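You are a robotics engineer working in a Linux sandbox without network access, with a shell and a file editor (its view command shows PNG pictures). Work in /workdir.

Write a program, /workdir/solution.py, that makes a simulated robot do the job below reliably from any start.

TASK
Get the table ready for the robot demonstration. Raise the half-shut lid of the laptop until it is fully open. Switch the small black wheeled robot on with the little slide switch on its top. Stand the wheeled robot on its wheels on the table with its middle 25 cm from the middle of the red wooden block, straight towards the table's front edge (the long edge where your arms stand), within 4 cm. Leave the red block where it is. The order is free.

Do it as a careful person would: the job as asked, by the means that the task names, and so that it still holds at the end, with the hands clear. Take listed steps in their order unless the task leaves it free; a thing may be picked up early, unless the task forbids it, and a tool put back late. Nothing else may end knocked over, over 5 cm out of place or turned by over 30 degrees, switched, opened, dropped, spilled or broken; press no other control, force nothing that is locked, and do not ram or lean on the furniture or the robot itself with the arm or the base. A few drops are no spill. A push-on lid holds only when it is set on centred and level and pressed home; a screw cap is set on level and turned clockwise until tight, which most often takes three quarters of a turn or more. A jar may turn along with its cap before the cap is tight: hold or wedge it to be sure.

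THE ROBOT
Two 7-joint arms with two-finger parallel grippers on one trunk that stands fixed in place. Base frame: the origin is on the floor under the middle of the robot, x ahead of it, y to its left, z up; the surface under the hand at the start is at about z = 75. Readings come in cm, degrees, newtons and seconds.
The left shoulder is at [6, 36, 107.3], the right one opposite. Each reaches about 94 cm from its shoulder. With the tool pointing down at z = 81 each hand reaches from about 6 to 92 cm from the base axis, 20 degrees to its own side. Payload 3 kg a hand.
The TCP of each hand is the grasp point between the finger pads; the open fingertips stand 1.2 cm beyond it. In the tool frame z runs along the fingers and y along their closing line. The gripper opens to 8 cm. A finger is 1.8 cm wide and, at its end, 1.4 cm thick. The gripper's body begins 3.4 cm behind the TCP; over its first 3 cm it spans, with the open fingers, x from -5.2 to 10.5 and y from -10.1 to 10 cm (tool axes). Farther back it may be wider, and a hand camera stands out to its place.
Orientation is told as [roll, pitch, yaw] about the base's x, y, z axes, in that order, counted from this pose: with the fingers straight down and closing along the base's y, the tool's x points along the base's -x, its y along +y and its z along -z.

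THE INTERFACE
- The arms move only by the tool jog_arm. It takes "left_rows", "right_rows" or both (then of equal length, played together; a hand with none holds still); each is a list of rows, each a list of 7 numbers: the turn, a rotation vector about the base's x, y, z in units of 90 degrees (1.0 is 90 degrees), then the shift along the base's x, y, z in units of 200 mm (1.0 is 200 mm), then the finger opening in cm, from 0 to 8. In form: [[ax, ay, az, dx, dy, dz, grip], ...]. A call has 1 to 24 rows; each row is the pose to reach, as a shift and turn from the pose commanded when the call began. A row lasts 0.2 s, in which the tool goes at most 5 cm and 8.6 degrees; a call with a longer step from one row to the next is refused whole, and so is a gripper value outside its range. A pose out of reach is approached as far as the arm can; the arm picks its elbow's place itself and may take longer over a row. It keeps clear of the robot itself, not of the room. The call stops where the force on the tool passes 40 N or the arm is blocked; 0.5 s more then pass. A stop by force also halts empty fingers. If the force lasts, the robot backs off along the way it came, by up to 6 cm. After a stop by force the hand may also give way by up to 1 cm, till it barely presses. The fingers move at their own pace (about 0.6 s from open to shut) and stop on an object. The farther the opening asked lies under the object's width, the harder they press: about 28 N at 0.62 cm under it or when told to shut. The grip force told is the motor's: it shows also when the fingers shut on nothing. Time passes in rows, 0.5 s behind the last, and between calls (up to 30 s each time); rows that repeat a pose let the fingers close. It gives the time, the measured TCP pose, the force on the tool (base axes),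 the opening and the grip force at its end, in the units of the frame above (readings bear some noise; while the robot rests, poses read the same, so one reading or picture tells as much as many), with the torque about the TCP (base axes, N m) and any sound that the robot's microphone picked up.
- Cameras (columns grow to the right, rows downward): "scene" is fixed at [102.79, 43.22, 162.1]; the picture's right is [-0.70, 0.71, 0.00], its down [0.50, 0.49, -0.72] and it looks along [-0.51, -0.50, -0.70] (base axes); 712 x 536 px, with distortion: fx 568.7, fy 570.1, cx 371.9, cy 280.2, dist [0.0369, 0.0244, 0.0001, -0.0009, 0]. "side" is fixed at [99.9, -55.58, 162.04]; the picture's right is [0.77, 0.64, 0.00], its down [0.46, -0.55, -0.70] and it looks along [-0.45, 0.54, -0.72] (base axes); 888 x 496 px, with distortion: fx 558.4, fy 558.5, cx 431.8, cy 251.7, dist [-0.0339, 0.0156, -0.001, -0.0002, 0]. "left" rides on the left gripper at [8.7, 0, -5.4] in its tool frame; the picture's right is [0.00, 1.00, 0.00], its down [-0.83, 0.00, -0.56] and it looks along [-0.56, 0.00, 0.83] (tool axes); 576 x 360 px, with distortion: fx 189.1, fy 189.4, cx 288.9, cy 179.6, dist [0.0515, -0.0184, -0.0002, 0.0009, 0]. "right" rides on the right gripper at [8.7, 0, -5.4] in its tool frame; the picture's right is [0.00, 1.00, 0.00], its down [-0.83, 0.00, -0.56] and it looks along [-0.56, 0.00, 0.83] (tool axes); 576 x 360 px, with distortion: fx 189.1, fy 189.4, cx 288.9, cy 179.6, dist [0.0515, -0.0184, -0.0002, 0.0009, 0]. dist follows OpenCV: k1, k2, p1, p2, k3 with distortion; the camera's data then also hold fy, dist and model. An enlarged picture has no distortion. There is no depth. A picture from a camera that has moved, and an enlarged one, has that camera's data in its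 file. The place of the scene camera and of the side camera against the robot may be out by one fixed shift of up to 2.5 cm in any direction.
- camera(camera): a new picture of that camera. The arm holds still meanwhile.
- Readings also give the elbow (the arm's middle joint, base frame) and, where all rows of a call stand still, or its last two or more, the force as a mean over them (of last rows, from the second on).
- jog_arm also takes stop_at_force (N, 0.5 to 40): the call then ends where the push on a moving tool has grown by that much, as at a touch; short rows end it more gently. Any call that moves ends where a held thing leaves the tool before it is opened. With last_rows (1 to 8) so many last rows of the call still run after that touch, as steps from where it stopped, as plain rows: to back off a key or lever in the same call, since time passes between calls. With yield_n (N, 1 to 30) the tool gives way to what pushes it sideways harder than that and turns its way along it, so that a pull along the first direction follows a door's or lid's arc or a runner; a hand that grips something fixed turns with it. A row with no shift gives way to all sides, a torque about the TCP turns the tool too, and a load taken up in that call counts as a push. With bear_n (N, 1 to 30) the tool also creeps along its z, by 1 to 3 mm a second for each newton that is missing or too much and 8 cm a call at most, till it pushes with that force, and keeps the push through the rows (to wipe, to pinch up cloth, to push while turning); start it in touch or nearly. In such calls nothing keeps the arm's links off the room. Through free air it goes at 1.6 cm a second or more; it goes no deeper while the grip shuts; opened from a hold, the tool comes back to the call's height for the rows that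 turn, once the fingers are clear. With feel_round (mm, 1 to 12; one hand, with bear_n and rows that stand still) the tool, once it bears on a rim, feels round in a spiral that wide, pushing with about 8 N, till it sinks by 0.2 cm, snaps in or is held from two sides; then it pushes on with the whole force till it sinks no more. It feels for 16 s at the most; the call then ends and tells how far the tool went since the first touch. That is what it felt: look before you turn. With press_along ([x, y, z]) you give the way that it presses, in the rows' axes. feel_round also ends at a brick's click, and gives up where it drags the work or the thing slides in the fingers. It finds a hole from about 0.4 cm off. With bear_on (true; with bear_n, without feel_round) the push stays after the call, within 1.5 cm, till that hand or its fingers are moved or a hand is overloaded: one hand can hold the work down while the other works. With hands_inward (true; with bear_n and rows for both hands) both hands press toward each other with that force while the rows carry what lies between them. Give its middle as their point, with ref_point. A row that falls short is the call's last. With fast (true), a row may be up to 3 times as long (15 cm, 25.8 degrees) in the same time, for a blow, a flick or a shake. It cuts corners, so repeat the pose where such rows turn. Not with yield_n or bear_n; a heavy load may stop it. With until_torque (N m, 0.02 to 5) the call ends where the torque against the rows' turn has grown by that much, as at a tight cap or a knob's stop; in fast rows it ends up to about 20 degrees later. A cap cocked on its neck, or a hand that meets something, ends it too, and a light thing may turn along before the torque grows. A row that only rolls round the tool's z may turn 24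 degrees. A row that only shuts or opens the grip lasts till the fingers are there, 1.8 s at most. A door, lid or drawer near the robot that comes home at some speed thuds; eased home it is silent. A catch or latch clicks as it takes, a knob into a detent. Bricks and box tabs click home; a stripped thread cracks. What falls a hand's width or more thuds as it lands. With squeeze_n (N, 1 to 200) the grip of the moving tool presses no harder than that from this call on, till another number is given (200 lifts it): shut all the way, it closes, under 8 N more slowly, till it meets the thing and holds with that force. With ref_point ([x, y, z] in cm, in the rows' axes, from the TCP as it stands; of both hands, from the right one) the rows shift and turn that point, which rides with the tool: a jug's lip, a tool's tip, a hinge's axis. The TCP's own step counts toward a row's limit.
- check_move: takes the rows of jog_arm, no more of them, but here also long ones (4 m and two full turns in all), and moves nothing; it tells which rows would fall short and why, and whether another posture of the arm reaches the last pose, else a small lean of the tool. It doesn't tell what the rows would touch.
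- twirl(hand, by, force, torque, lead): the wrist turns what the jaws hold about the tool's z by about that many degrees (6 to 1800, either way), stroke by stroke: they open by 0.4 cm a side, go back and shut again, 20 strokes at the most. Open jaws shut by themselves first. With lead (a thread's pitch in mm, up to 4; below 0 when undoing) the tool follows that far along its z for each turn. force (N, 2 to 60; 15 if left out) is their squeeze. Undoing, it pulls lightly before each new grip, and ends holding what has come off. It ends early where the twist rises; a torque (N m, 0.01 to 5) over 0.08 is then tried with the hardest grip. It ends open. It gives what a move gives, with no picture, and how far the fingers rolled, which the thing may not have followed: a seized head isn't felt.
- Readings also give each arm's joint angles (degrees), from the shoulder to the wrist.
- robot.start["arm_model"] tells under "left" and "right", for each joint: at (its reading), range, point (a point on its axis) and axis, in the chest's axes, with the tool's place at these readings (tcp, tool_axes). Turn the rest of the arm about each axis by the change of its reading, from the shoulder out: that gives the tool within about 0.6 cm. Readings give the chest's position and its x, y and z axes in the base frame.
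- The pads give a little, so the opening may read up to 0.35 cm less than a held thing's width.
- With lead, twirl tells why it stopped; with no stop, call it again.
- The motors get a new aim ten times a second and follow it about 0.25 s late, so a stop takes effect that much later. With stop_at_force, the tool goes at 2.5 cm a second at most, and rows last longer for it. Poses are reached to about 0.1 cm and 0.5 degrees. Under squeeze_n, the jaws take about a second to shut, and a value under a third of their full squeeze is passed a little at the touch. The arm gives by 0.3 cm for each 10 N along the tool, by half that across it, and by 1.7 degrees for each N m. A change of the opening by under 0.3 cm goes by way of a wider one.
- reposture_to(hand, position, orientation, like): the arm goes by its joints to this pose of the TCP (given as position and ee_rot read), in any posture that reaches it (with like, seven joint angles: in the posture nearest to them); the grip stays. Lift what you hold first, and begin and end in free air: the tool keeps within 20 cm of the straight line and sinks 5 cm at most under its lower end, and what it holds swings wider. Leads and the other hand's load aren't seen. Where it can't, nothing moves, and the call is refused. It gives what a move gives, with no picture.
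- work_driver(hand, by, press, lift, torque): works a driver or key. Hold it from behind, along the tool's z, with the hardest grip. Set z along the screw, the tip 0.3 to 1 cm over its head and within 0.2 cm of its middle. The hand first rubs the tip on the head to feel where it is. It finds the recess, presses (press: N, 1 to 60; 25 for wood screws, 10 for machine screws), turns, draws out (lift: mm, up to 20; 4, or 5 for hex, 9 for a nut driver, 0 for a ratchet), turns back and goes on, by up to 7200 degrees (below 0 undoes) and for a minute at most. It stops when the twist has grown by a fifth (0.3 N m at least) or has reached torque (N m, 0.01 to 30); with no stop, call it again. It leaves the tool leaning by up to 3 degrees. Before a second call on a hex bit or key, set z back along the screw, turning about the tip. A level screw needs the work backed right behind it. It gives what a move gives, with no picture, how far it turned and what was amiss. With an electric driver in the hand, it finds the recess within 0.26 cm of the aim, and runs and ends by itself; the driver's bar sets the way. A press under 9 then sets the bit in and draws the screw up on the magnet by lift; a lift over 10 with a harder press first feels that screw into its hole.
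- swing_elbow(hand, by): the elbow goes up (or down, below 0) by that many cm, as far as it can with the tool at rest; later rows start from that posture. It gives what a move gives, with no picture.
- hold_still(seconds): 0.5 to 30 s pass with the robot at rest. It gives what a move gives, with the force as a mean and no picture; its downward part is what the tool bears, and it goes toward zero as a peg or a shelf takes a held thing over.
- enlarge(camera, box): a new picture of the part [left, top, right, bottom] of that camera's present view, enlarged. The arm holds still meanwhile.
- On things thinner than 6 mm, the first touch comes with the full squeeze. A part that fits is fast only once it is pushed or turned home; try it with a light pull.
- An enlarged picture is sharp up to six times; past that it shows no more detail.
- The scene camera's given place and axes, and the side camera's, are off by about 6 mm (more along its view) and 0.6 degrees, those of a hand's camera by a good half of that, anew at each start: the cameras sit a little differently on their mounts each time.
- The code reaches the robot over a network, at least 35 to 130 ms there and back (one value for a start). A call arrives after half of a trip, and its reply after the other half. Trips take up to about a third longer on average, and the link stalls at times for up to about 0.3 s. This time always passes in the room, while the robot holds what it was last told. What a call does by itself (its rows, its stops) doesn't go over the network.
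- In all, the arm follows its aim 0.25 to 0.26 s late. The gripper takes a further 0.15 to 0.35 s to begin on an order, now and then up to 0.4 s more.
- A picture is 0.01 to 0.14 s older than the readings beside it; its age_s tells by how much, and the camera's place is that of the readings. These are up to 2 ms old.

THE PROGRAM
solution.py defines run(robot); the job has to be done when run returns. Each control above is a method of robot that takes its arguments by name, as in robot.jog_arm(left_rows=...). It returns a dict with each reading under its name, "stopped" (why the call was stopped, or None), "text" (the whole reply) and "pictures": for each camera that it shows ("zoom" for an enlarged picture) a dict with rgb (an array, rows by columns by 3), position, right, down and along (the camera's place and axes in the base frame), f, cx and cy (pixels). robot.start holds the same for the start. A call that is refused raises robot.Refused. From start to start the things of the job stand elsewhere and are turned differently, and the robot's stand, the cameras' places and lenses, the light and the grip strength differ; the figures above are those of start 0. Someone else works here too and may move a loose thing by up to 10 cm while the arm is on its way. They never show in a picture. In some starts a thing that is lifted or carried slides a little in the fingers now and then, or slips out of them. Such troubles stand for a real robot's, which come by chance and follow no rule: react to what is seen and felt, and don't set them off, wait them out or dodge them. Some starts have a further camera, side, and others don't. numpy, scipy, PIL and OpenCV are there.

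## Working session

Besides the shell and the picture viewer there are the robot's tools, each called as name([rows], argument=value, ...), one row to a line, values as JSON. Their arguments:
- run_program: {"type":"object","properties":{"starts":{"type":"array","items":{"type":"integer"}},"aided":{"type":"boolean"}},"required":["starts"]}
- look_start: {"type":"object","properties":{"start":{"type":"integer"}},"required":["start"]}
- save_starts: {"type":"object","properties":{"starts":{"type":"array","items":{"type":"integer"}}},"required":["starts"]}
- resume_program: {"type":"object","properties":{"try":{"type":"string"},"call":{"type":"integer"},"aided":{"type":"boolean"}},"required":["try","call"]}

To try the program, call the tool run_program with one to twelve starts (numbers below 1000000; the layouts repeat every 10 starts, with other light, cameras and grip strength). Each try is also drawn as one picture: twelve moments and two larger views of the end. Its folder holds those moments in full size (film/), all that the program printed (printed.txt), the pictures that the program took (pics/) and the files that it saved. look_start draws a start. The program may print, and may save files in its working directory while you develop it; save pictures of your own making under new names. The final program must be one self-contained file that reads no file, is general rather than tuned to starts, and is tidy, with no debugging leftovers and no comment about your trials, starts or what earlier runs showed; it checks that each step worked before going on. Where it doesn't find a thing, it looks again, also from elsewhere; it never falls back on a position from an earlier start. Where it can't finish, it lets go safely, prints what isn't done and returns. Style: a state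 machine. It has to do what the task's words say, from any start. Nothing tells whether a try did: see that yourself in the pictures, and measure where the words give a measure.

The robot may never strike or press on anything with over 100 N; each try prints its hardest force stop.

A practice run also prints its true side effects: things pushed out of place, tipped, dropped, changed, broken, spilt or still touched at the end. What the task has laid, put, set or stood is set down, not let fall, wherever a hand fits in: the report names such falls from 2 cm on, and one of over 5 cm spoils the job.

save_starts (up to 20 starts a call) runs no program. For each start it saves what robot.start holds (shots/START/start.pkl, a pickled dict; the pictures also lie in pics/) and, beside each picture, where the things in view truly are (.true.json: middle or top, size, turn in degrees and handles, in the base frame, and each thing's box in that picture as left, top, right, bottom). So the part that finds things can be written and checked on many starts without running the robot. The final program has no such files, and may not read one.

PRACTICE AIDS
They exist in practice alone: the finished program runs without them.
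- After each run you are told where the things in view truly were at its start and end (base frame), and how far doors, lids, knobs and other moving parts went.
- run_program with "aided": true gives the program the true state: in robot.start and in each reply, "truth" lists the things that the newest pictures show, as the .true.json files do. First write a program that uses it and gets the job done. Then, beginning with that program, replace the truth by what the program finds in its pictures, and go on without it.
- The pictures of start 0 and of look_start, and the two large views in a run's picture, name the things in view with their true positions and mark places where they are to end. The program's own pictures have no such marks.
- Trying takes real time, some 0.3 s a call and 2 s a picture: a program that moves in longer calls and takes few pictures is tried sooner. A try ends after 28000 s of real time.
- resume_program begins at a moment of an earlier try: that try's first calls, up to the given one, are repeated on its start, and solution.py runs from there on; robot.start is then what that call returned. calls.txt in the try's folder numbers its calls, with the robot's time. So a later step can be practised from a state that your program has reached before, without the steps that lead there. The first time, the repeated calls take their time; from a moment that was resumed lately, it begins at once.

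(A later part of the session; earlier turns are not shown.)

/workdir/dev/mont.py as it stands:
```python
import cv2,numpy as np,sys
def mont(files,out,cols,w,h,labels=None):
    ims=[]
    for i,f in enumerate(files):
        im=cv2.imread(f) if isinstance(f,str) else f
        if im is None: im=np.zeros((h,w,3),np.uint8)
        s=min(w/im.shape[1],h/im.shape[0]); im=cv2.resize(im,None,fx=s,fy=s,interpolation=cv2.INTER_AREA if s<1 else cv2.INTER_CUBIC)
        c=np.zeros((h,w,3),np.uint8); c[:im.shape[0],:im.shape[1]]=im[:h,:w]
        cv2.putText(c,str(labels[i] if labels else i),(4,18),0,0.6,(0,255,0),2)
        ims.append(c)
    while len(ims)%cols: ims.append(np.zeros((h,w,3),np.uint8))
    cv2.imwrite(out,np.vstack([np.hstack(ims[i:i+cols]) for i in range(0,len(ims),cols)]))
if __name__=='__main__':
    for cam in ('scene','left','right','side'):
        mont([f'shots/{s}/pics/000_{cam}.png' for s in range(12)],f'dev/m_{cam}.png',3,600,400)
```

View /workdir/dev/a.png

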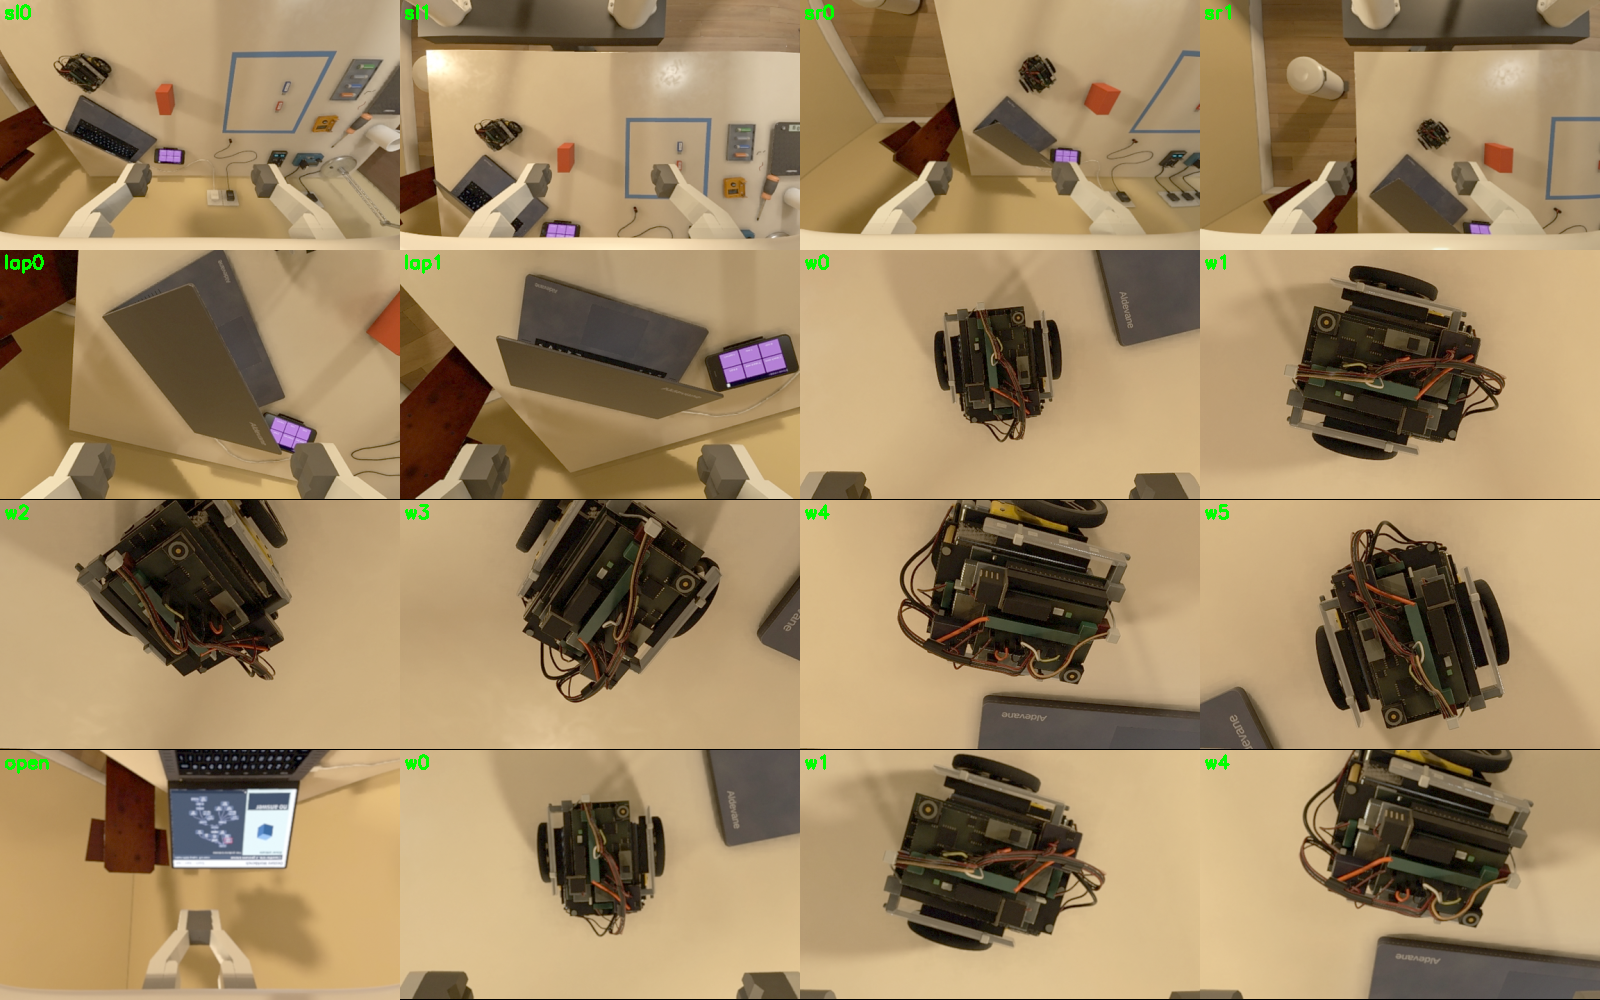

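```bash
cd /workdir && ls && ls dev runs | head -80 && cat dev/base.py
```

```text
dev
pics
runs
shots
solution.py
start0
dev:
a.png
b.png
base.py
e1.py
e10.py
e2.py
e3.py
e4.py
e5.py
e6.py
e7.py
e8.py
e9.py
m_left.png
m_right.png
m_scene.png
m_side.png
mont.py
sum.py
tri.py
tri2.py
zm.py

runs:
002_start0
003_start0
004_start0
005_start0
006_start0
007_start0
008_start0
009_start0
010_start0
011_start0
011_start1
011_start13
011_start15
011_start17
011_start19
011_start2
011_start4
011_start6
011_start8
import numpy as np, cv2, pickle
np.set_printoptions(suppress=True,precision=2,linewidth=200)
from scipy.spatial.transform import Rotation as Rot
R0=np.diag([-1.,1.,-1.])
def rot_of(rpy): return Rot.from_euler('xyz',rpy,degrees=True).as_matrix()@R0
def rpy_of(R): return Rot.from_matrix(R@R0).as_euler('xyz',degrees=True)
def Rz(a): return Rot.from_euler('z',a,degrees=True).as_matrix()
def Rax(ax,a): return Rot.from_rotvec(np.asarray(ax,float)/np.linalg.norm(ax)*np.radians(a)).as_matrix()
CAM_P=np.array([8.7,0,-5.4]); CAM_A=np.array([-0.5617,0,0.8273])
class Bot:
    def __init__(s,robot):
        s.r=robot; s.last=robot.start; s.n=0
        s.grip={h:8.0 for h in('left','right')}
    def pose(s,h): return np.array(s.last[h+'_position'],float),rot_of(s.last[h+'_ee_rot'])
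    def upd(s,o):
        if 'left_position' in o: s.last=o
        return o
    def rows(s,h,way,step=4.0,turn=7.5,grip=None):
        p0,Q0=s.pose(h); g=s.grip[h] if grip is None else grip
        out=[]; p,Q=p0,Q0
        for (p1,Q1) in way:
            p1=np.asarray(p1,float)
            rv=Rot.from_matrix(Q1@Q.T).as_rotvec()
            n=int(max(1,np.ceil(np.linalg.norm(p1-p)/step),np.ceil(np.degrees(np.linalg.norm(rv))/turn)))
            for i in range(1,n+1):
                out.append((p+(p1-p)*i/n,Rot.from_rotvec(rv*i/n).as_matrix()@Q))
            p,Q=p1,Q1
        return out
    def enc(s,h,poses,g):
        p0,Q0=s.pose(h)
        return [[*map(float,Rot.from_matrix(Q@Q0.T).as_rotvec()/(np.pi/2)),*map(float,(p-p0)/20),float(g)] for p,Q in poses]
    def go(s,h,way,step=4.0,turn=7.5,grip=None,**kw):
        if grip is not None: s.grip[h]=grip
        poses=s.rows(h,way,step,turn)
        for i in range(0,len(poses),24):
            o=s.upd(s.r.jog_arm(**{h+'_rows':s.enc(h,poses[i:i+24],s.grip[h])},**kw))
            if o['stopped']: print('STOP',o['stopped']); break
        return o
    def move(s,h,p,Q,**kw): return s.go(h,[(p,Q)],**kw)
    def check(s,h,way):
        poses=s.rows(h,way,1000,1000)
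        return s.r.check_move(**{h+'_rows':s.enc(h,poses,s.grip[h])})
    def look_pose(s,target,dist,yaw,tilt):
        # camera looks at target from dist; tilt = camera's angle from straight down (towards heading yaw)
        Q=Rz(yaw)@Rax([0,1,0],34.17-tilt)@R0
        cam=np.asarray(target,float)-dist*(Q@CAM_A)
        return cam-Q@CAM_P,Q
    def save(s,name,pic):
        pickle.dump(pic,open(name+'.pkl','wb'))
def project(pic,P):
    P=np.atleast_2d(np.asarray(P,float))-pic['position']
    x=P@pic['right'];y=P@pic['down'];z=P@pic['along']
    x=x/z;y=y/z
    d=pic.get('dist')
    if d is not None:
        r2=x*x+y*y;k=1+d[0]*r2+d[1]*r2**2+d[4]*r2**3
        x,y=x*k+2*d[2]*x*y+d[3]*(r2+2*x*x),y*k+d[2]*(r2+2*y*y)+2*d[3]*x*y
    return np.c_[pic['f']*x+pic['cx'],pic.get('fy',pic['f'])*y+pic['cy']]
def settle(b,h,p,Q,tol=0.05,n=5):
    for i in range(n):
        p0,Q0=b.pose(h)
        if np.linalg.norm(p0-p)<tol and np.degrees(Rot.from_matrix(Q@Q0.T).magnitude())<0.35: break
        b.move(h,p,Q)
    return i
O=np.array([54,-9.7,0.]); RW=Rz(40)
W=lambda u,v,z:O+RW@np.array([u,v,z]); L=lambda p:(RW.T@(np.array(p)-O)).round(2)
def rep(n,o,h='right'): print(n,'t',o['clock'],L(o[h+'_position']),o[h+'_ee_rot'],'F',(RW.T@o[h+'_contact_force']).round(1),'gap',o[h+'_finger_gap'],o[h+'_gripper_force'],(o['stopped'] or '')[:70],[l for l in o['text'].split('\n') if 'sound' in l or 'heard' in l or 'click' in l])
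def tr(o):
    for t in o.get('truth',[]):
        if t['name'] in('wheeled robot','robot power switch','laptop lid'): print('    ',t['name'],t['centre'],t.get('yaw'),t.get('tilt'),t.get('now'))
def shot(b,h,name,C,half):
    pic=b.r.camera(camera=h)['pictures'][h]
    uv=project(pic,C)[0]; z=(C-pic['position'])@pic['along']; w=pic['f']*half/z
    o=b.r.enlarge(camera=h,box=[int(max(0,uv[0]-w*1.6)),int(max(0,uv[1]-w)),int(min(575,uv[0]+w*1.6)),int(min(359,uv[1]+w))])
    b.save(name,o['pictures']['zoom']); return o
```

```bash
cd /workdir && cat dev/e5.py && echo ------- && cat dev/e6.py && echo ------- && cat dev/e8.py && echo ------- && cat dev/e10.py && echo ---- && cat dev/zm.py
```

```text
def run(robot):
    b=Bot(robot); h='right'
    th,ps,ph=20,8,5
    Ql=Rz(ps)@Rax([0,1,0],ph)@Rax([1,0,0],th)@Rz(90)@R0   # in robot frame
    Q=RW@Ql
    gap=6.1
    corner=np.array([-0.9,gap/2,1.2])
    p=W(-0.75,-1.8,84.65)-Q@corner
    ax=Q[:,2]
    rep('pre',b.move(h,p-ax*8,Q,grip=gap))
    b.move(h,p-ax*2,Q); print(settle(b,h,p-ax*2,Q,0.1,2)); rep('near',b.last)
    rep('down',b.move(h,p,Q,step=0.15,stop_at_force=2.5)); print(L(p))
    tr(shot(b,h,'a1',W(2,-2,85.5),4))
    for sq in (3,6,10):
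        o=b.upd(robot.jog_arm(right_rows=[[0,0,0,0,0,0,3.6]]*6,squeeze_n=sq)); rep(f'pinch {sq}',o)
        tr(shot(b,h,f'a2_{sq}',W(2,-2,85.5),4))
    print(o['text'])
    o=b.upd(robot.jog_arm(right_rows=[[0,0,0,0,0,0,5.6]]*3)); rep('open',o)
    b.move(h,p-ax*6,Q,grip=5.6)
    tr(shot(b,h,'a3',W(2,0,83),7))
    p,Q=b.look_pose(W(0,0,83),22,40,0); b.move(h,p,Q,grip=8)
    tr(shot(b,h,'a4',W(0,0,83),7))
-------
def run(robot):
    b=Bot(robot); h='right'
    def pic(n,h):
        o=robot.camera(camera=h); b.save(n,o['pictures'][h]); return o
    def zoom(n,h,box):
        o=robot.enlarge(camera=h,box=box); b.save(n,o['pictures']['zoom']); return o
    C=np.array([80,-15,80.])
    for i,(yaw,tilt,d) in enumerate([(0,15,55),(0,45,45),(48,60,42),(48,35,42),(-42,50,45)]):
        p,Q=b.look_pose(C,d,yaw,tilt); print(p,b.check(h,[(p,Q)])['text'])
        if i==4: b.move('left',[40,45,120],R0)
        o=b.move(h,p,Q); pic(f'l{i}',h); zoom(f'lz{i}',h,[144,90,432,270])
    b.move(h,[45,-45,115],R0)
    h='left'
    Ql=Rax([0,1,0],-18)@Rz(180)@R0; Q=RW@Ql; print(rpy_of(Q))
    p=W(0.6,0.3,83.0)-Q[:,2]*1.2
    b.go(h,[([50,10,115],Rz(-70)@R0),(p-Q[:,2]*14,Q)],grip=6.8)
    o=b.move(h,p-Q[:,2]*5,Q); rep('pre',o,h); settle(b,h,p-Q[:,2]*5,Q,0.1,2)
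    o=b.move(h,p,Q,step=0.25,stop_at_force=3); rep('down',o,h); print(L(p))
    tr(shot(b,h,'g0',W(0,0,83),6))
    o=b.upd(robot.jog_arm(left_rows=[[0,0,0,0,0,0,0]]*6,squeeze_n=25)); rep('shut',o,h); b.grip[h]=0
    tr(shot(b,h,'g1',W(0,0,83),6))
    p0,Q0=b.pose(h)
    o=b.move(h,p0+[0,0,1.2],Q0,step=0.3); rep('lift',o,h)
    o=b.upd(robot.hold_still(seconds=1)); print(o['text'])
    tr(shot(b,h,'g2',W(0,0,84),6)); pic('s0','side')
    d=np.array([33.8-54,18.3+9.7,0])
    o=b.move(h,p0+d+[0,0,1.2],Q0,step=1.5); rep('carry',o,h)
    tr(pic('g3',h))
    o=b.move(h,p0+d+[0,0,-0.1],Q0,step=0.15); rep('set',o,h)
    o=b.move(h,p0+d+[0,0,-0.1],Q0,grip=6.8); rep('open',o,h)
    o=b.move(h,p0+d-Q0[:,2]*12,Q0); rep('up',o,h)
    tr(pic('g4',h))
-------
def run(robot):
    b=Bot(robot); h='right'
    H=np.array([92.6,-21.6,75.9]); RL=Rz(-42)
    Q=RL@Rax([0,1,0],-50)@R0   # fingers 40 deg below level
    def tip(a,r=22.0,off=0.0,y=-9): 
        a=np.radians(a); e=H+RL@np.array([-r*np.cos(a)+off*np.sin(a),y,r*np.sin(a)+off*np.cos(a)])
        return e-Q@np.array([-0.9,0,1.2])
    def rp(n,o): print(n,o['clock'],o[h+'_position'],o[h+'_ee_rot'],'F',(RL.T@o[h+'_contact_force']).round(1),o.get(h+'_mean force'),(o['stopped'] or '')[:70],[l for l in o['text'].split('\n') if 'heard' in l])
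    def t2(o):
        for t in o['truth']:
            if t['name'] in('laptop','laptop lid'): print('      ',t['name'],t['centre'],t.get('now'),t.get('pivot'),t.get('tilt'),t.get('size'))
    print(b.check(h,[(tip(35,26,-1.5)+[0,0,10],Q),(tip(35,26,-1.5),Q)]+[(tip(a),Q) for a in range(35,120,10)])['text'])
    b.move('left',[45,45,120],R0)
    rp('pre',b.move(h,tip(35,26,-1.5)+[0,0,10],Q,grip=0))
    rp('pre',b.move(h,tip(35,26,-1.5),Q,step=1.5,stop_at_force=4))
    rp('in',b.move(h,tip(35,22,-1.5),Q,step=0.5,stop_at_force=3)); t2(robot.camera(camera=h))
    a0=31
    for a in (38,45,60,75,90,98,101,103,105,106,107,108,109):
        way=[(tip(x),Q) for x in np.linspace(a0,a,int(np.ceil((a-a0)/2.5))+1)[1:]]; a0=a
        rp(f'arc {a}',b.go(h,way+[way[-1]]*3)); 
        if a in(45,90) or a>100: t2(robot.camera(camera=h))
    rp('back',b.move(h,tip(109,22,-8),Q,step=0.5)); t2(robot.camera(camera=h))
    rp('back',b.move(h,tip(109,22,-30),Q)); o=robot.camera(camera=h); t2(o); b.save('open',o['pictures'][h])
-------
def run(robot):
    b=Bot(robot)
    T={t['name']:t for t in robot.start['truth']}
    C=np.array(T['wheeled robot']['centre'])+[0,0,2.5]
    def pic(n,h):
        o=robot.camera(camera=h); b.save(n,o['pictures'][h]); return o
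    for k,pitch in enumerate((0,30)):
        Q=Rax([0,1,0],pitch)@R0
        b.move('left',[52,24,121],Q); b.move('right',[52,-26,121],Q)
        pic(f'sl{k}','left'); pic(f'sr{k}','right')
    H=np.array(T['laptop lid']['pivot']); M=H+Rz(-42)@[-11,0,5]
    h='right'
    b.move('left',[42,42,121],R0)
    for i,(yaw,tilt,d) in enumerate([(20,35,45),(-25,35,48)]):
        p,Q=b.look_pose(M,d,yaw,tilt); print(p,b.check(h,[(p,Q)])['text'])
        b.move(h,p,Q); shot(b,h,f'lap{i}',M,24)
    b.move(h,[42,-45,121],R0)
    h='left'
    az=np.degrees(np.arctan2(C[1]-36,C[0]-6))
    b.move(h,[50,10,115],Rz(az-30)@R0)
    for i,(rel,tilt,d,half) in enumerate([(-100,0,28,10),(-170,5,22,6.5),(-130,34,22,6.5),(-60,30,22,6.5),(10,34,22,6.5),(70,5,22,6.5)]):
        p,Q=b.look_pose(C,d,az+rel,tilt); print(p,b.check(h,[(p,Q)])['text'])
        o=b.move(h,p,Q); b.upd(robot.hold_still(seconds=0.5)); o=shot(b,h,f'w{i}',C,half); print(b.last['left_joint angles'])
    pickle.dump((T,o['truth']),open('truth.pkl','wb'))
    if abs(robot.start['left_position'][0]-58.68)<0.01:
        b.move(h,[40,20,100],Rz(-44)@Rax([0,1,0],20)@R0)
        p0,_=b.pose(h); c=np.zeros(3)
        for d in [(0,0,-.5)]+[(0,0,-.1)]*3+[(0,0,.05)]*6+[(0,0,-.05)]*5+[(.1,0,0)]*4+[(-.1,0,0)]*4+[(0,.1,0)]*4+[(0,-.1,0)]*4:
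            o=b.upd(robot.jog_arm(left_rows=[[0,0,0,*(np.array(d)/20),8]]*2)); c+=d
            print(c,np.array(o['left_position'])-p0-c,o['left_ee_rot'])
        print(b.check(h,[(np.array([110,20,100.]),b.pose(h)[1])]))
        o=b.move(h,[105,20,125],R0); print(o['text'])
        o=b.upd(robot.jog_arm(left_rows=[[0,0,0,-.2,0,0,8]]*3)); print(o['left_position'])
----
import sys,pickle,cv2,numpy as np,glob
sys.path.insert(0,'dev')
from mont import mont
def gam(rgb,g=0.55): return (255*(rgb[...,::-1]/255.)**g).astype(np.uint8)
if __name__=='__main__':
    out=sys.argv[1]; cols=int(sys.argv[2]); w=int(sys.argv[3]); fs=sys.argv[4:]
    ims=[gam(pickle.load(open(f,'rb'))['rgb']) if f.endswith('pkl') else gam(cv2.imread(f)[...,::-1]) for f in fs]
    mont(ims,out,cols,w,int(w*ims[0].shape[0]/ims[0].shape[1]),[f.split('/')[-1][:-4] for f in fs])
```

```bash
cd /workdir && python dev/zm.py dev/a.png 3 576 runs/011_start2/{sl0,sr0,sl1,sr1,lap0,lap1,w0,w1,w2,w3,w4,w5}.pkl && python - <<'E'
import pickle
T,t=pickle.load(open('runs/011_start2/truth.pkl','rb'))
for k,v in T.items(): print(k,v)
E
```

```text
laptop lid {'name': 'laptop lid', 'centre': [85.7, -10.3, 83.4], 'handles': [[78.9, -4.1, 89.9]], 'moves': 'turns', 'axis': [0.67, 0.74, 0.0], 'pivot': [92.6, -16.6, 75.9], 'now': 35.0, 'shut_open': [0.0, 105.0]}
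wheeled robot {'name': 'wheeled robot', 'centre': [54.0, -4.7, 81.4], 'size': [11.8, 8.8, 12.7], 'yaw': -140.0, 'tilt': 0, 'foot_top_z': [75.0, 87.7]}
table {'name': 'table', 'centre': [69.5, 45.0, 37.5], 'size': [160.0, 95.0, 75.0], 'yaw': -90.0, 'tilt': 0, 'foot_top_z': [0.0, 75.0]}
obstacle block {'name': 'obstacle block', 'centre': [56.4, 26.4, 79.5], 'size': [9.0, 4.4, 9.0], 'yaw': 0.0, 'tilt': 0, 'foot_top_z': [75.0, 84.0]}
left robot wheel {'name': 'left robot wheel', 'centre': [52.1, 0.6, 77.9], 'moves': 'turns', 'axis': [-0.64, 0.77, 0.0], 'pivot': [52.1, 0.6, 77.9], 'now': -0.0, 'shut_open': [0.0, 360.0]}
```

View /workdir/dev/a.png

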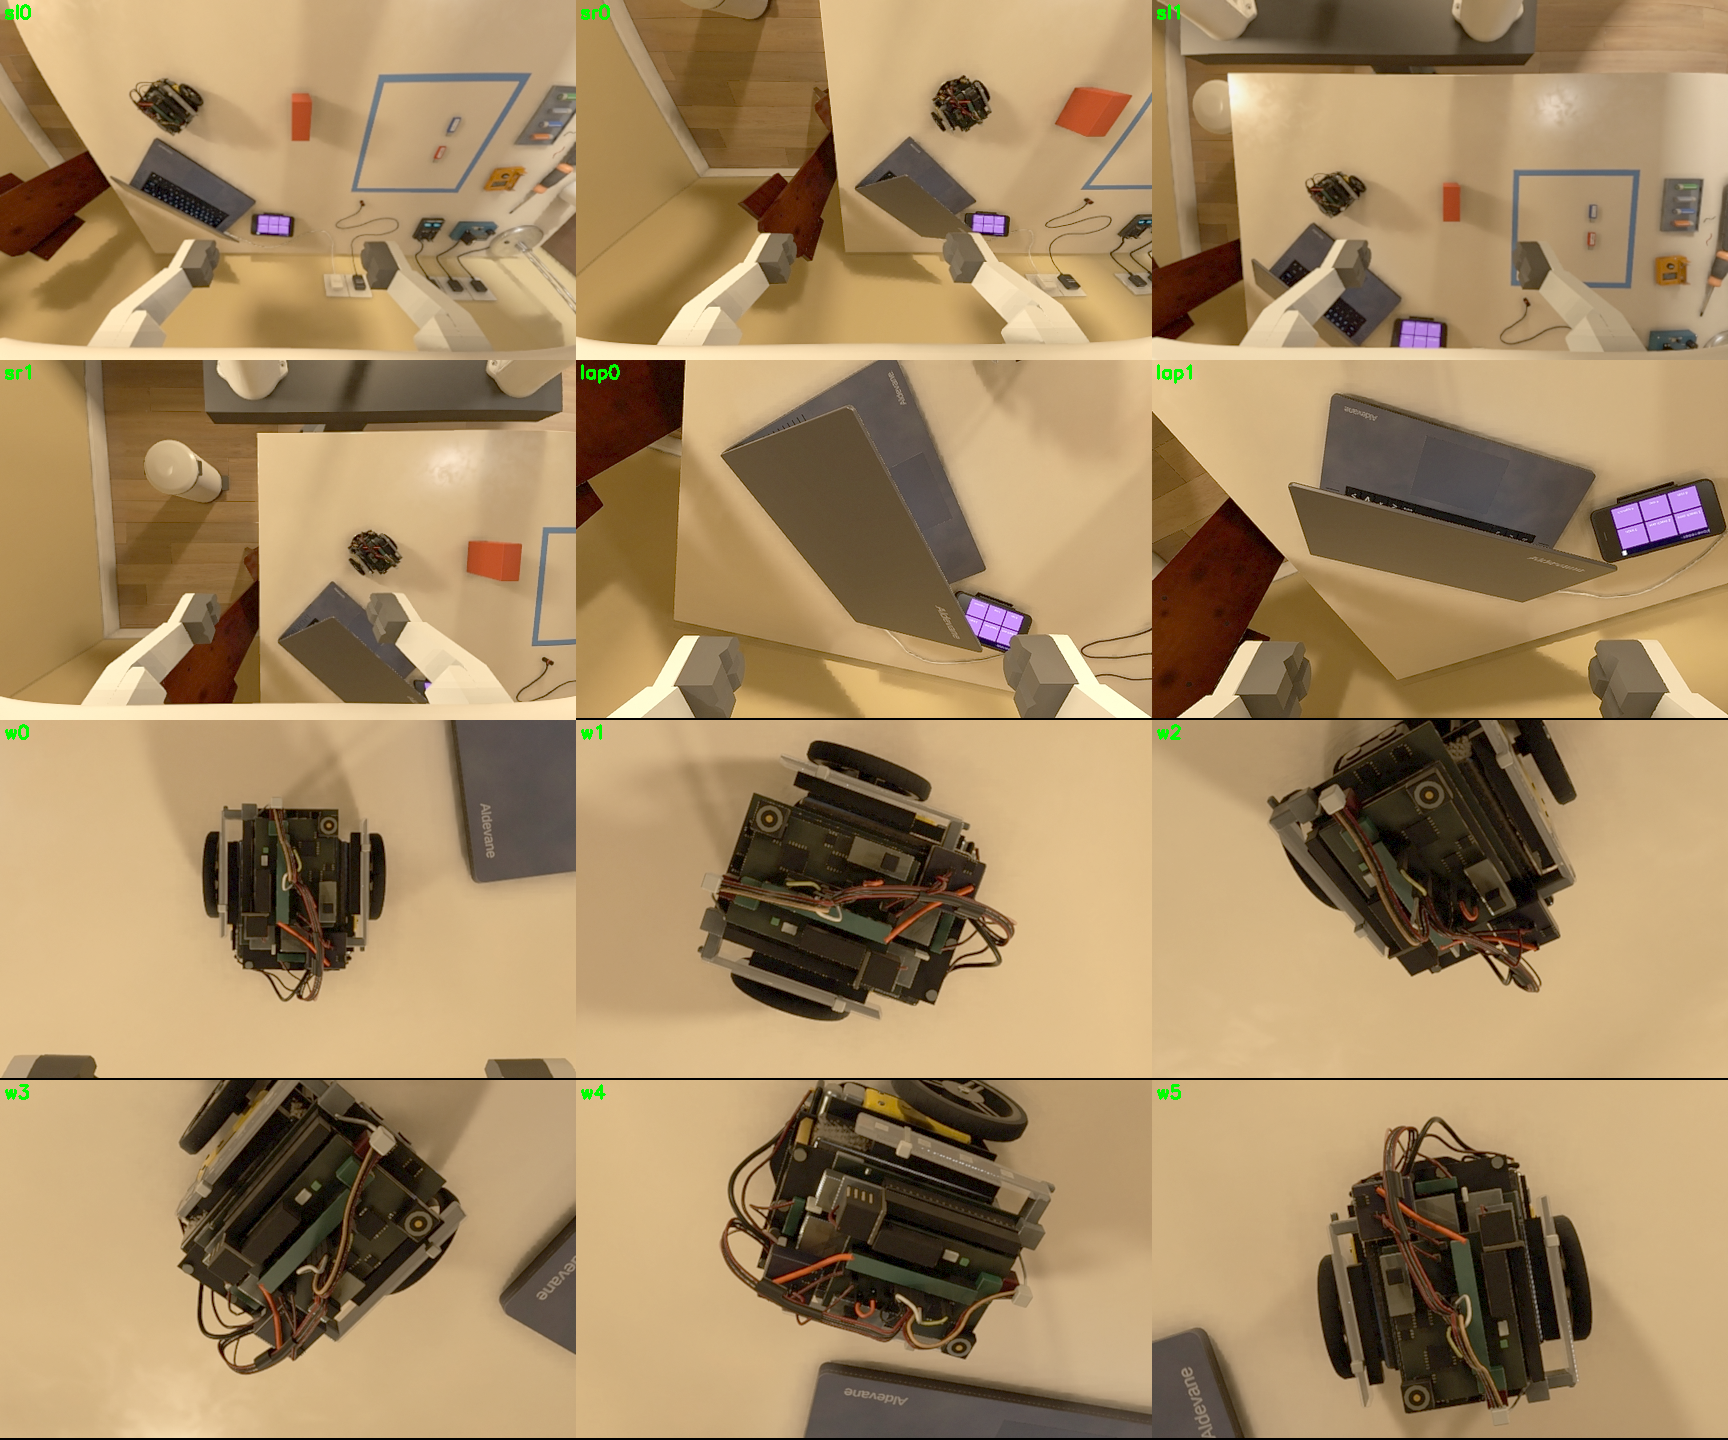

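```bash
cd /workdir && S="0 1 4 6 8 13 15 17 19"; python dev/zm.py dev/a.png 3 576 $(for s in $S; do echo runs/011_start$s/sr0.pkl; done) && python dev/zm.py dev/b.png 3 576 $(for s in $S; do echo runs/011_start$s/w1.pkl; done)
```

```text
(no output)
```

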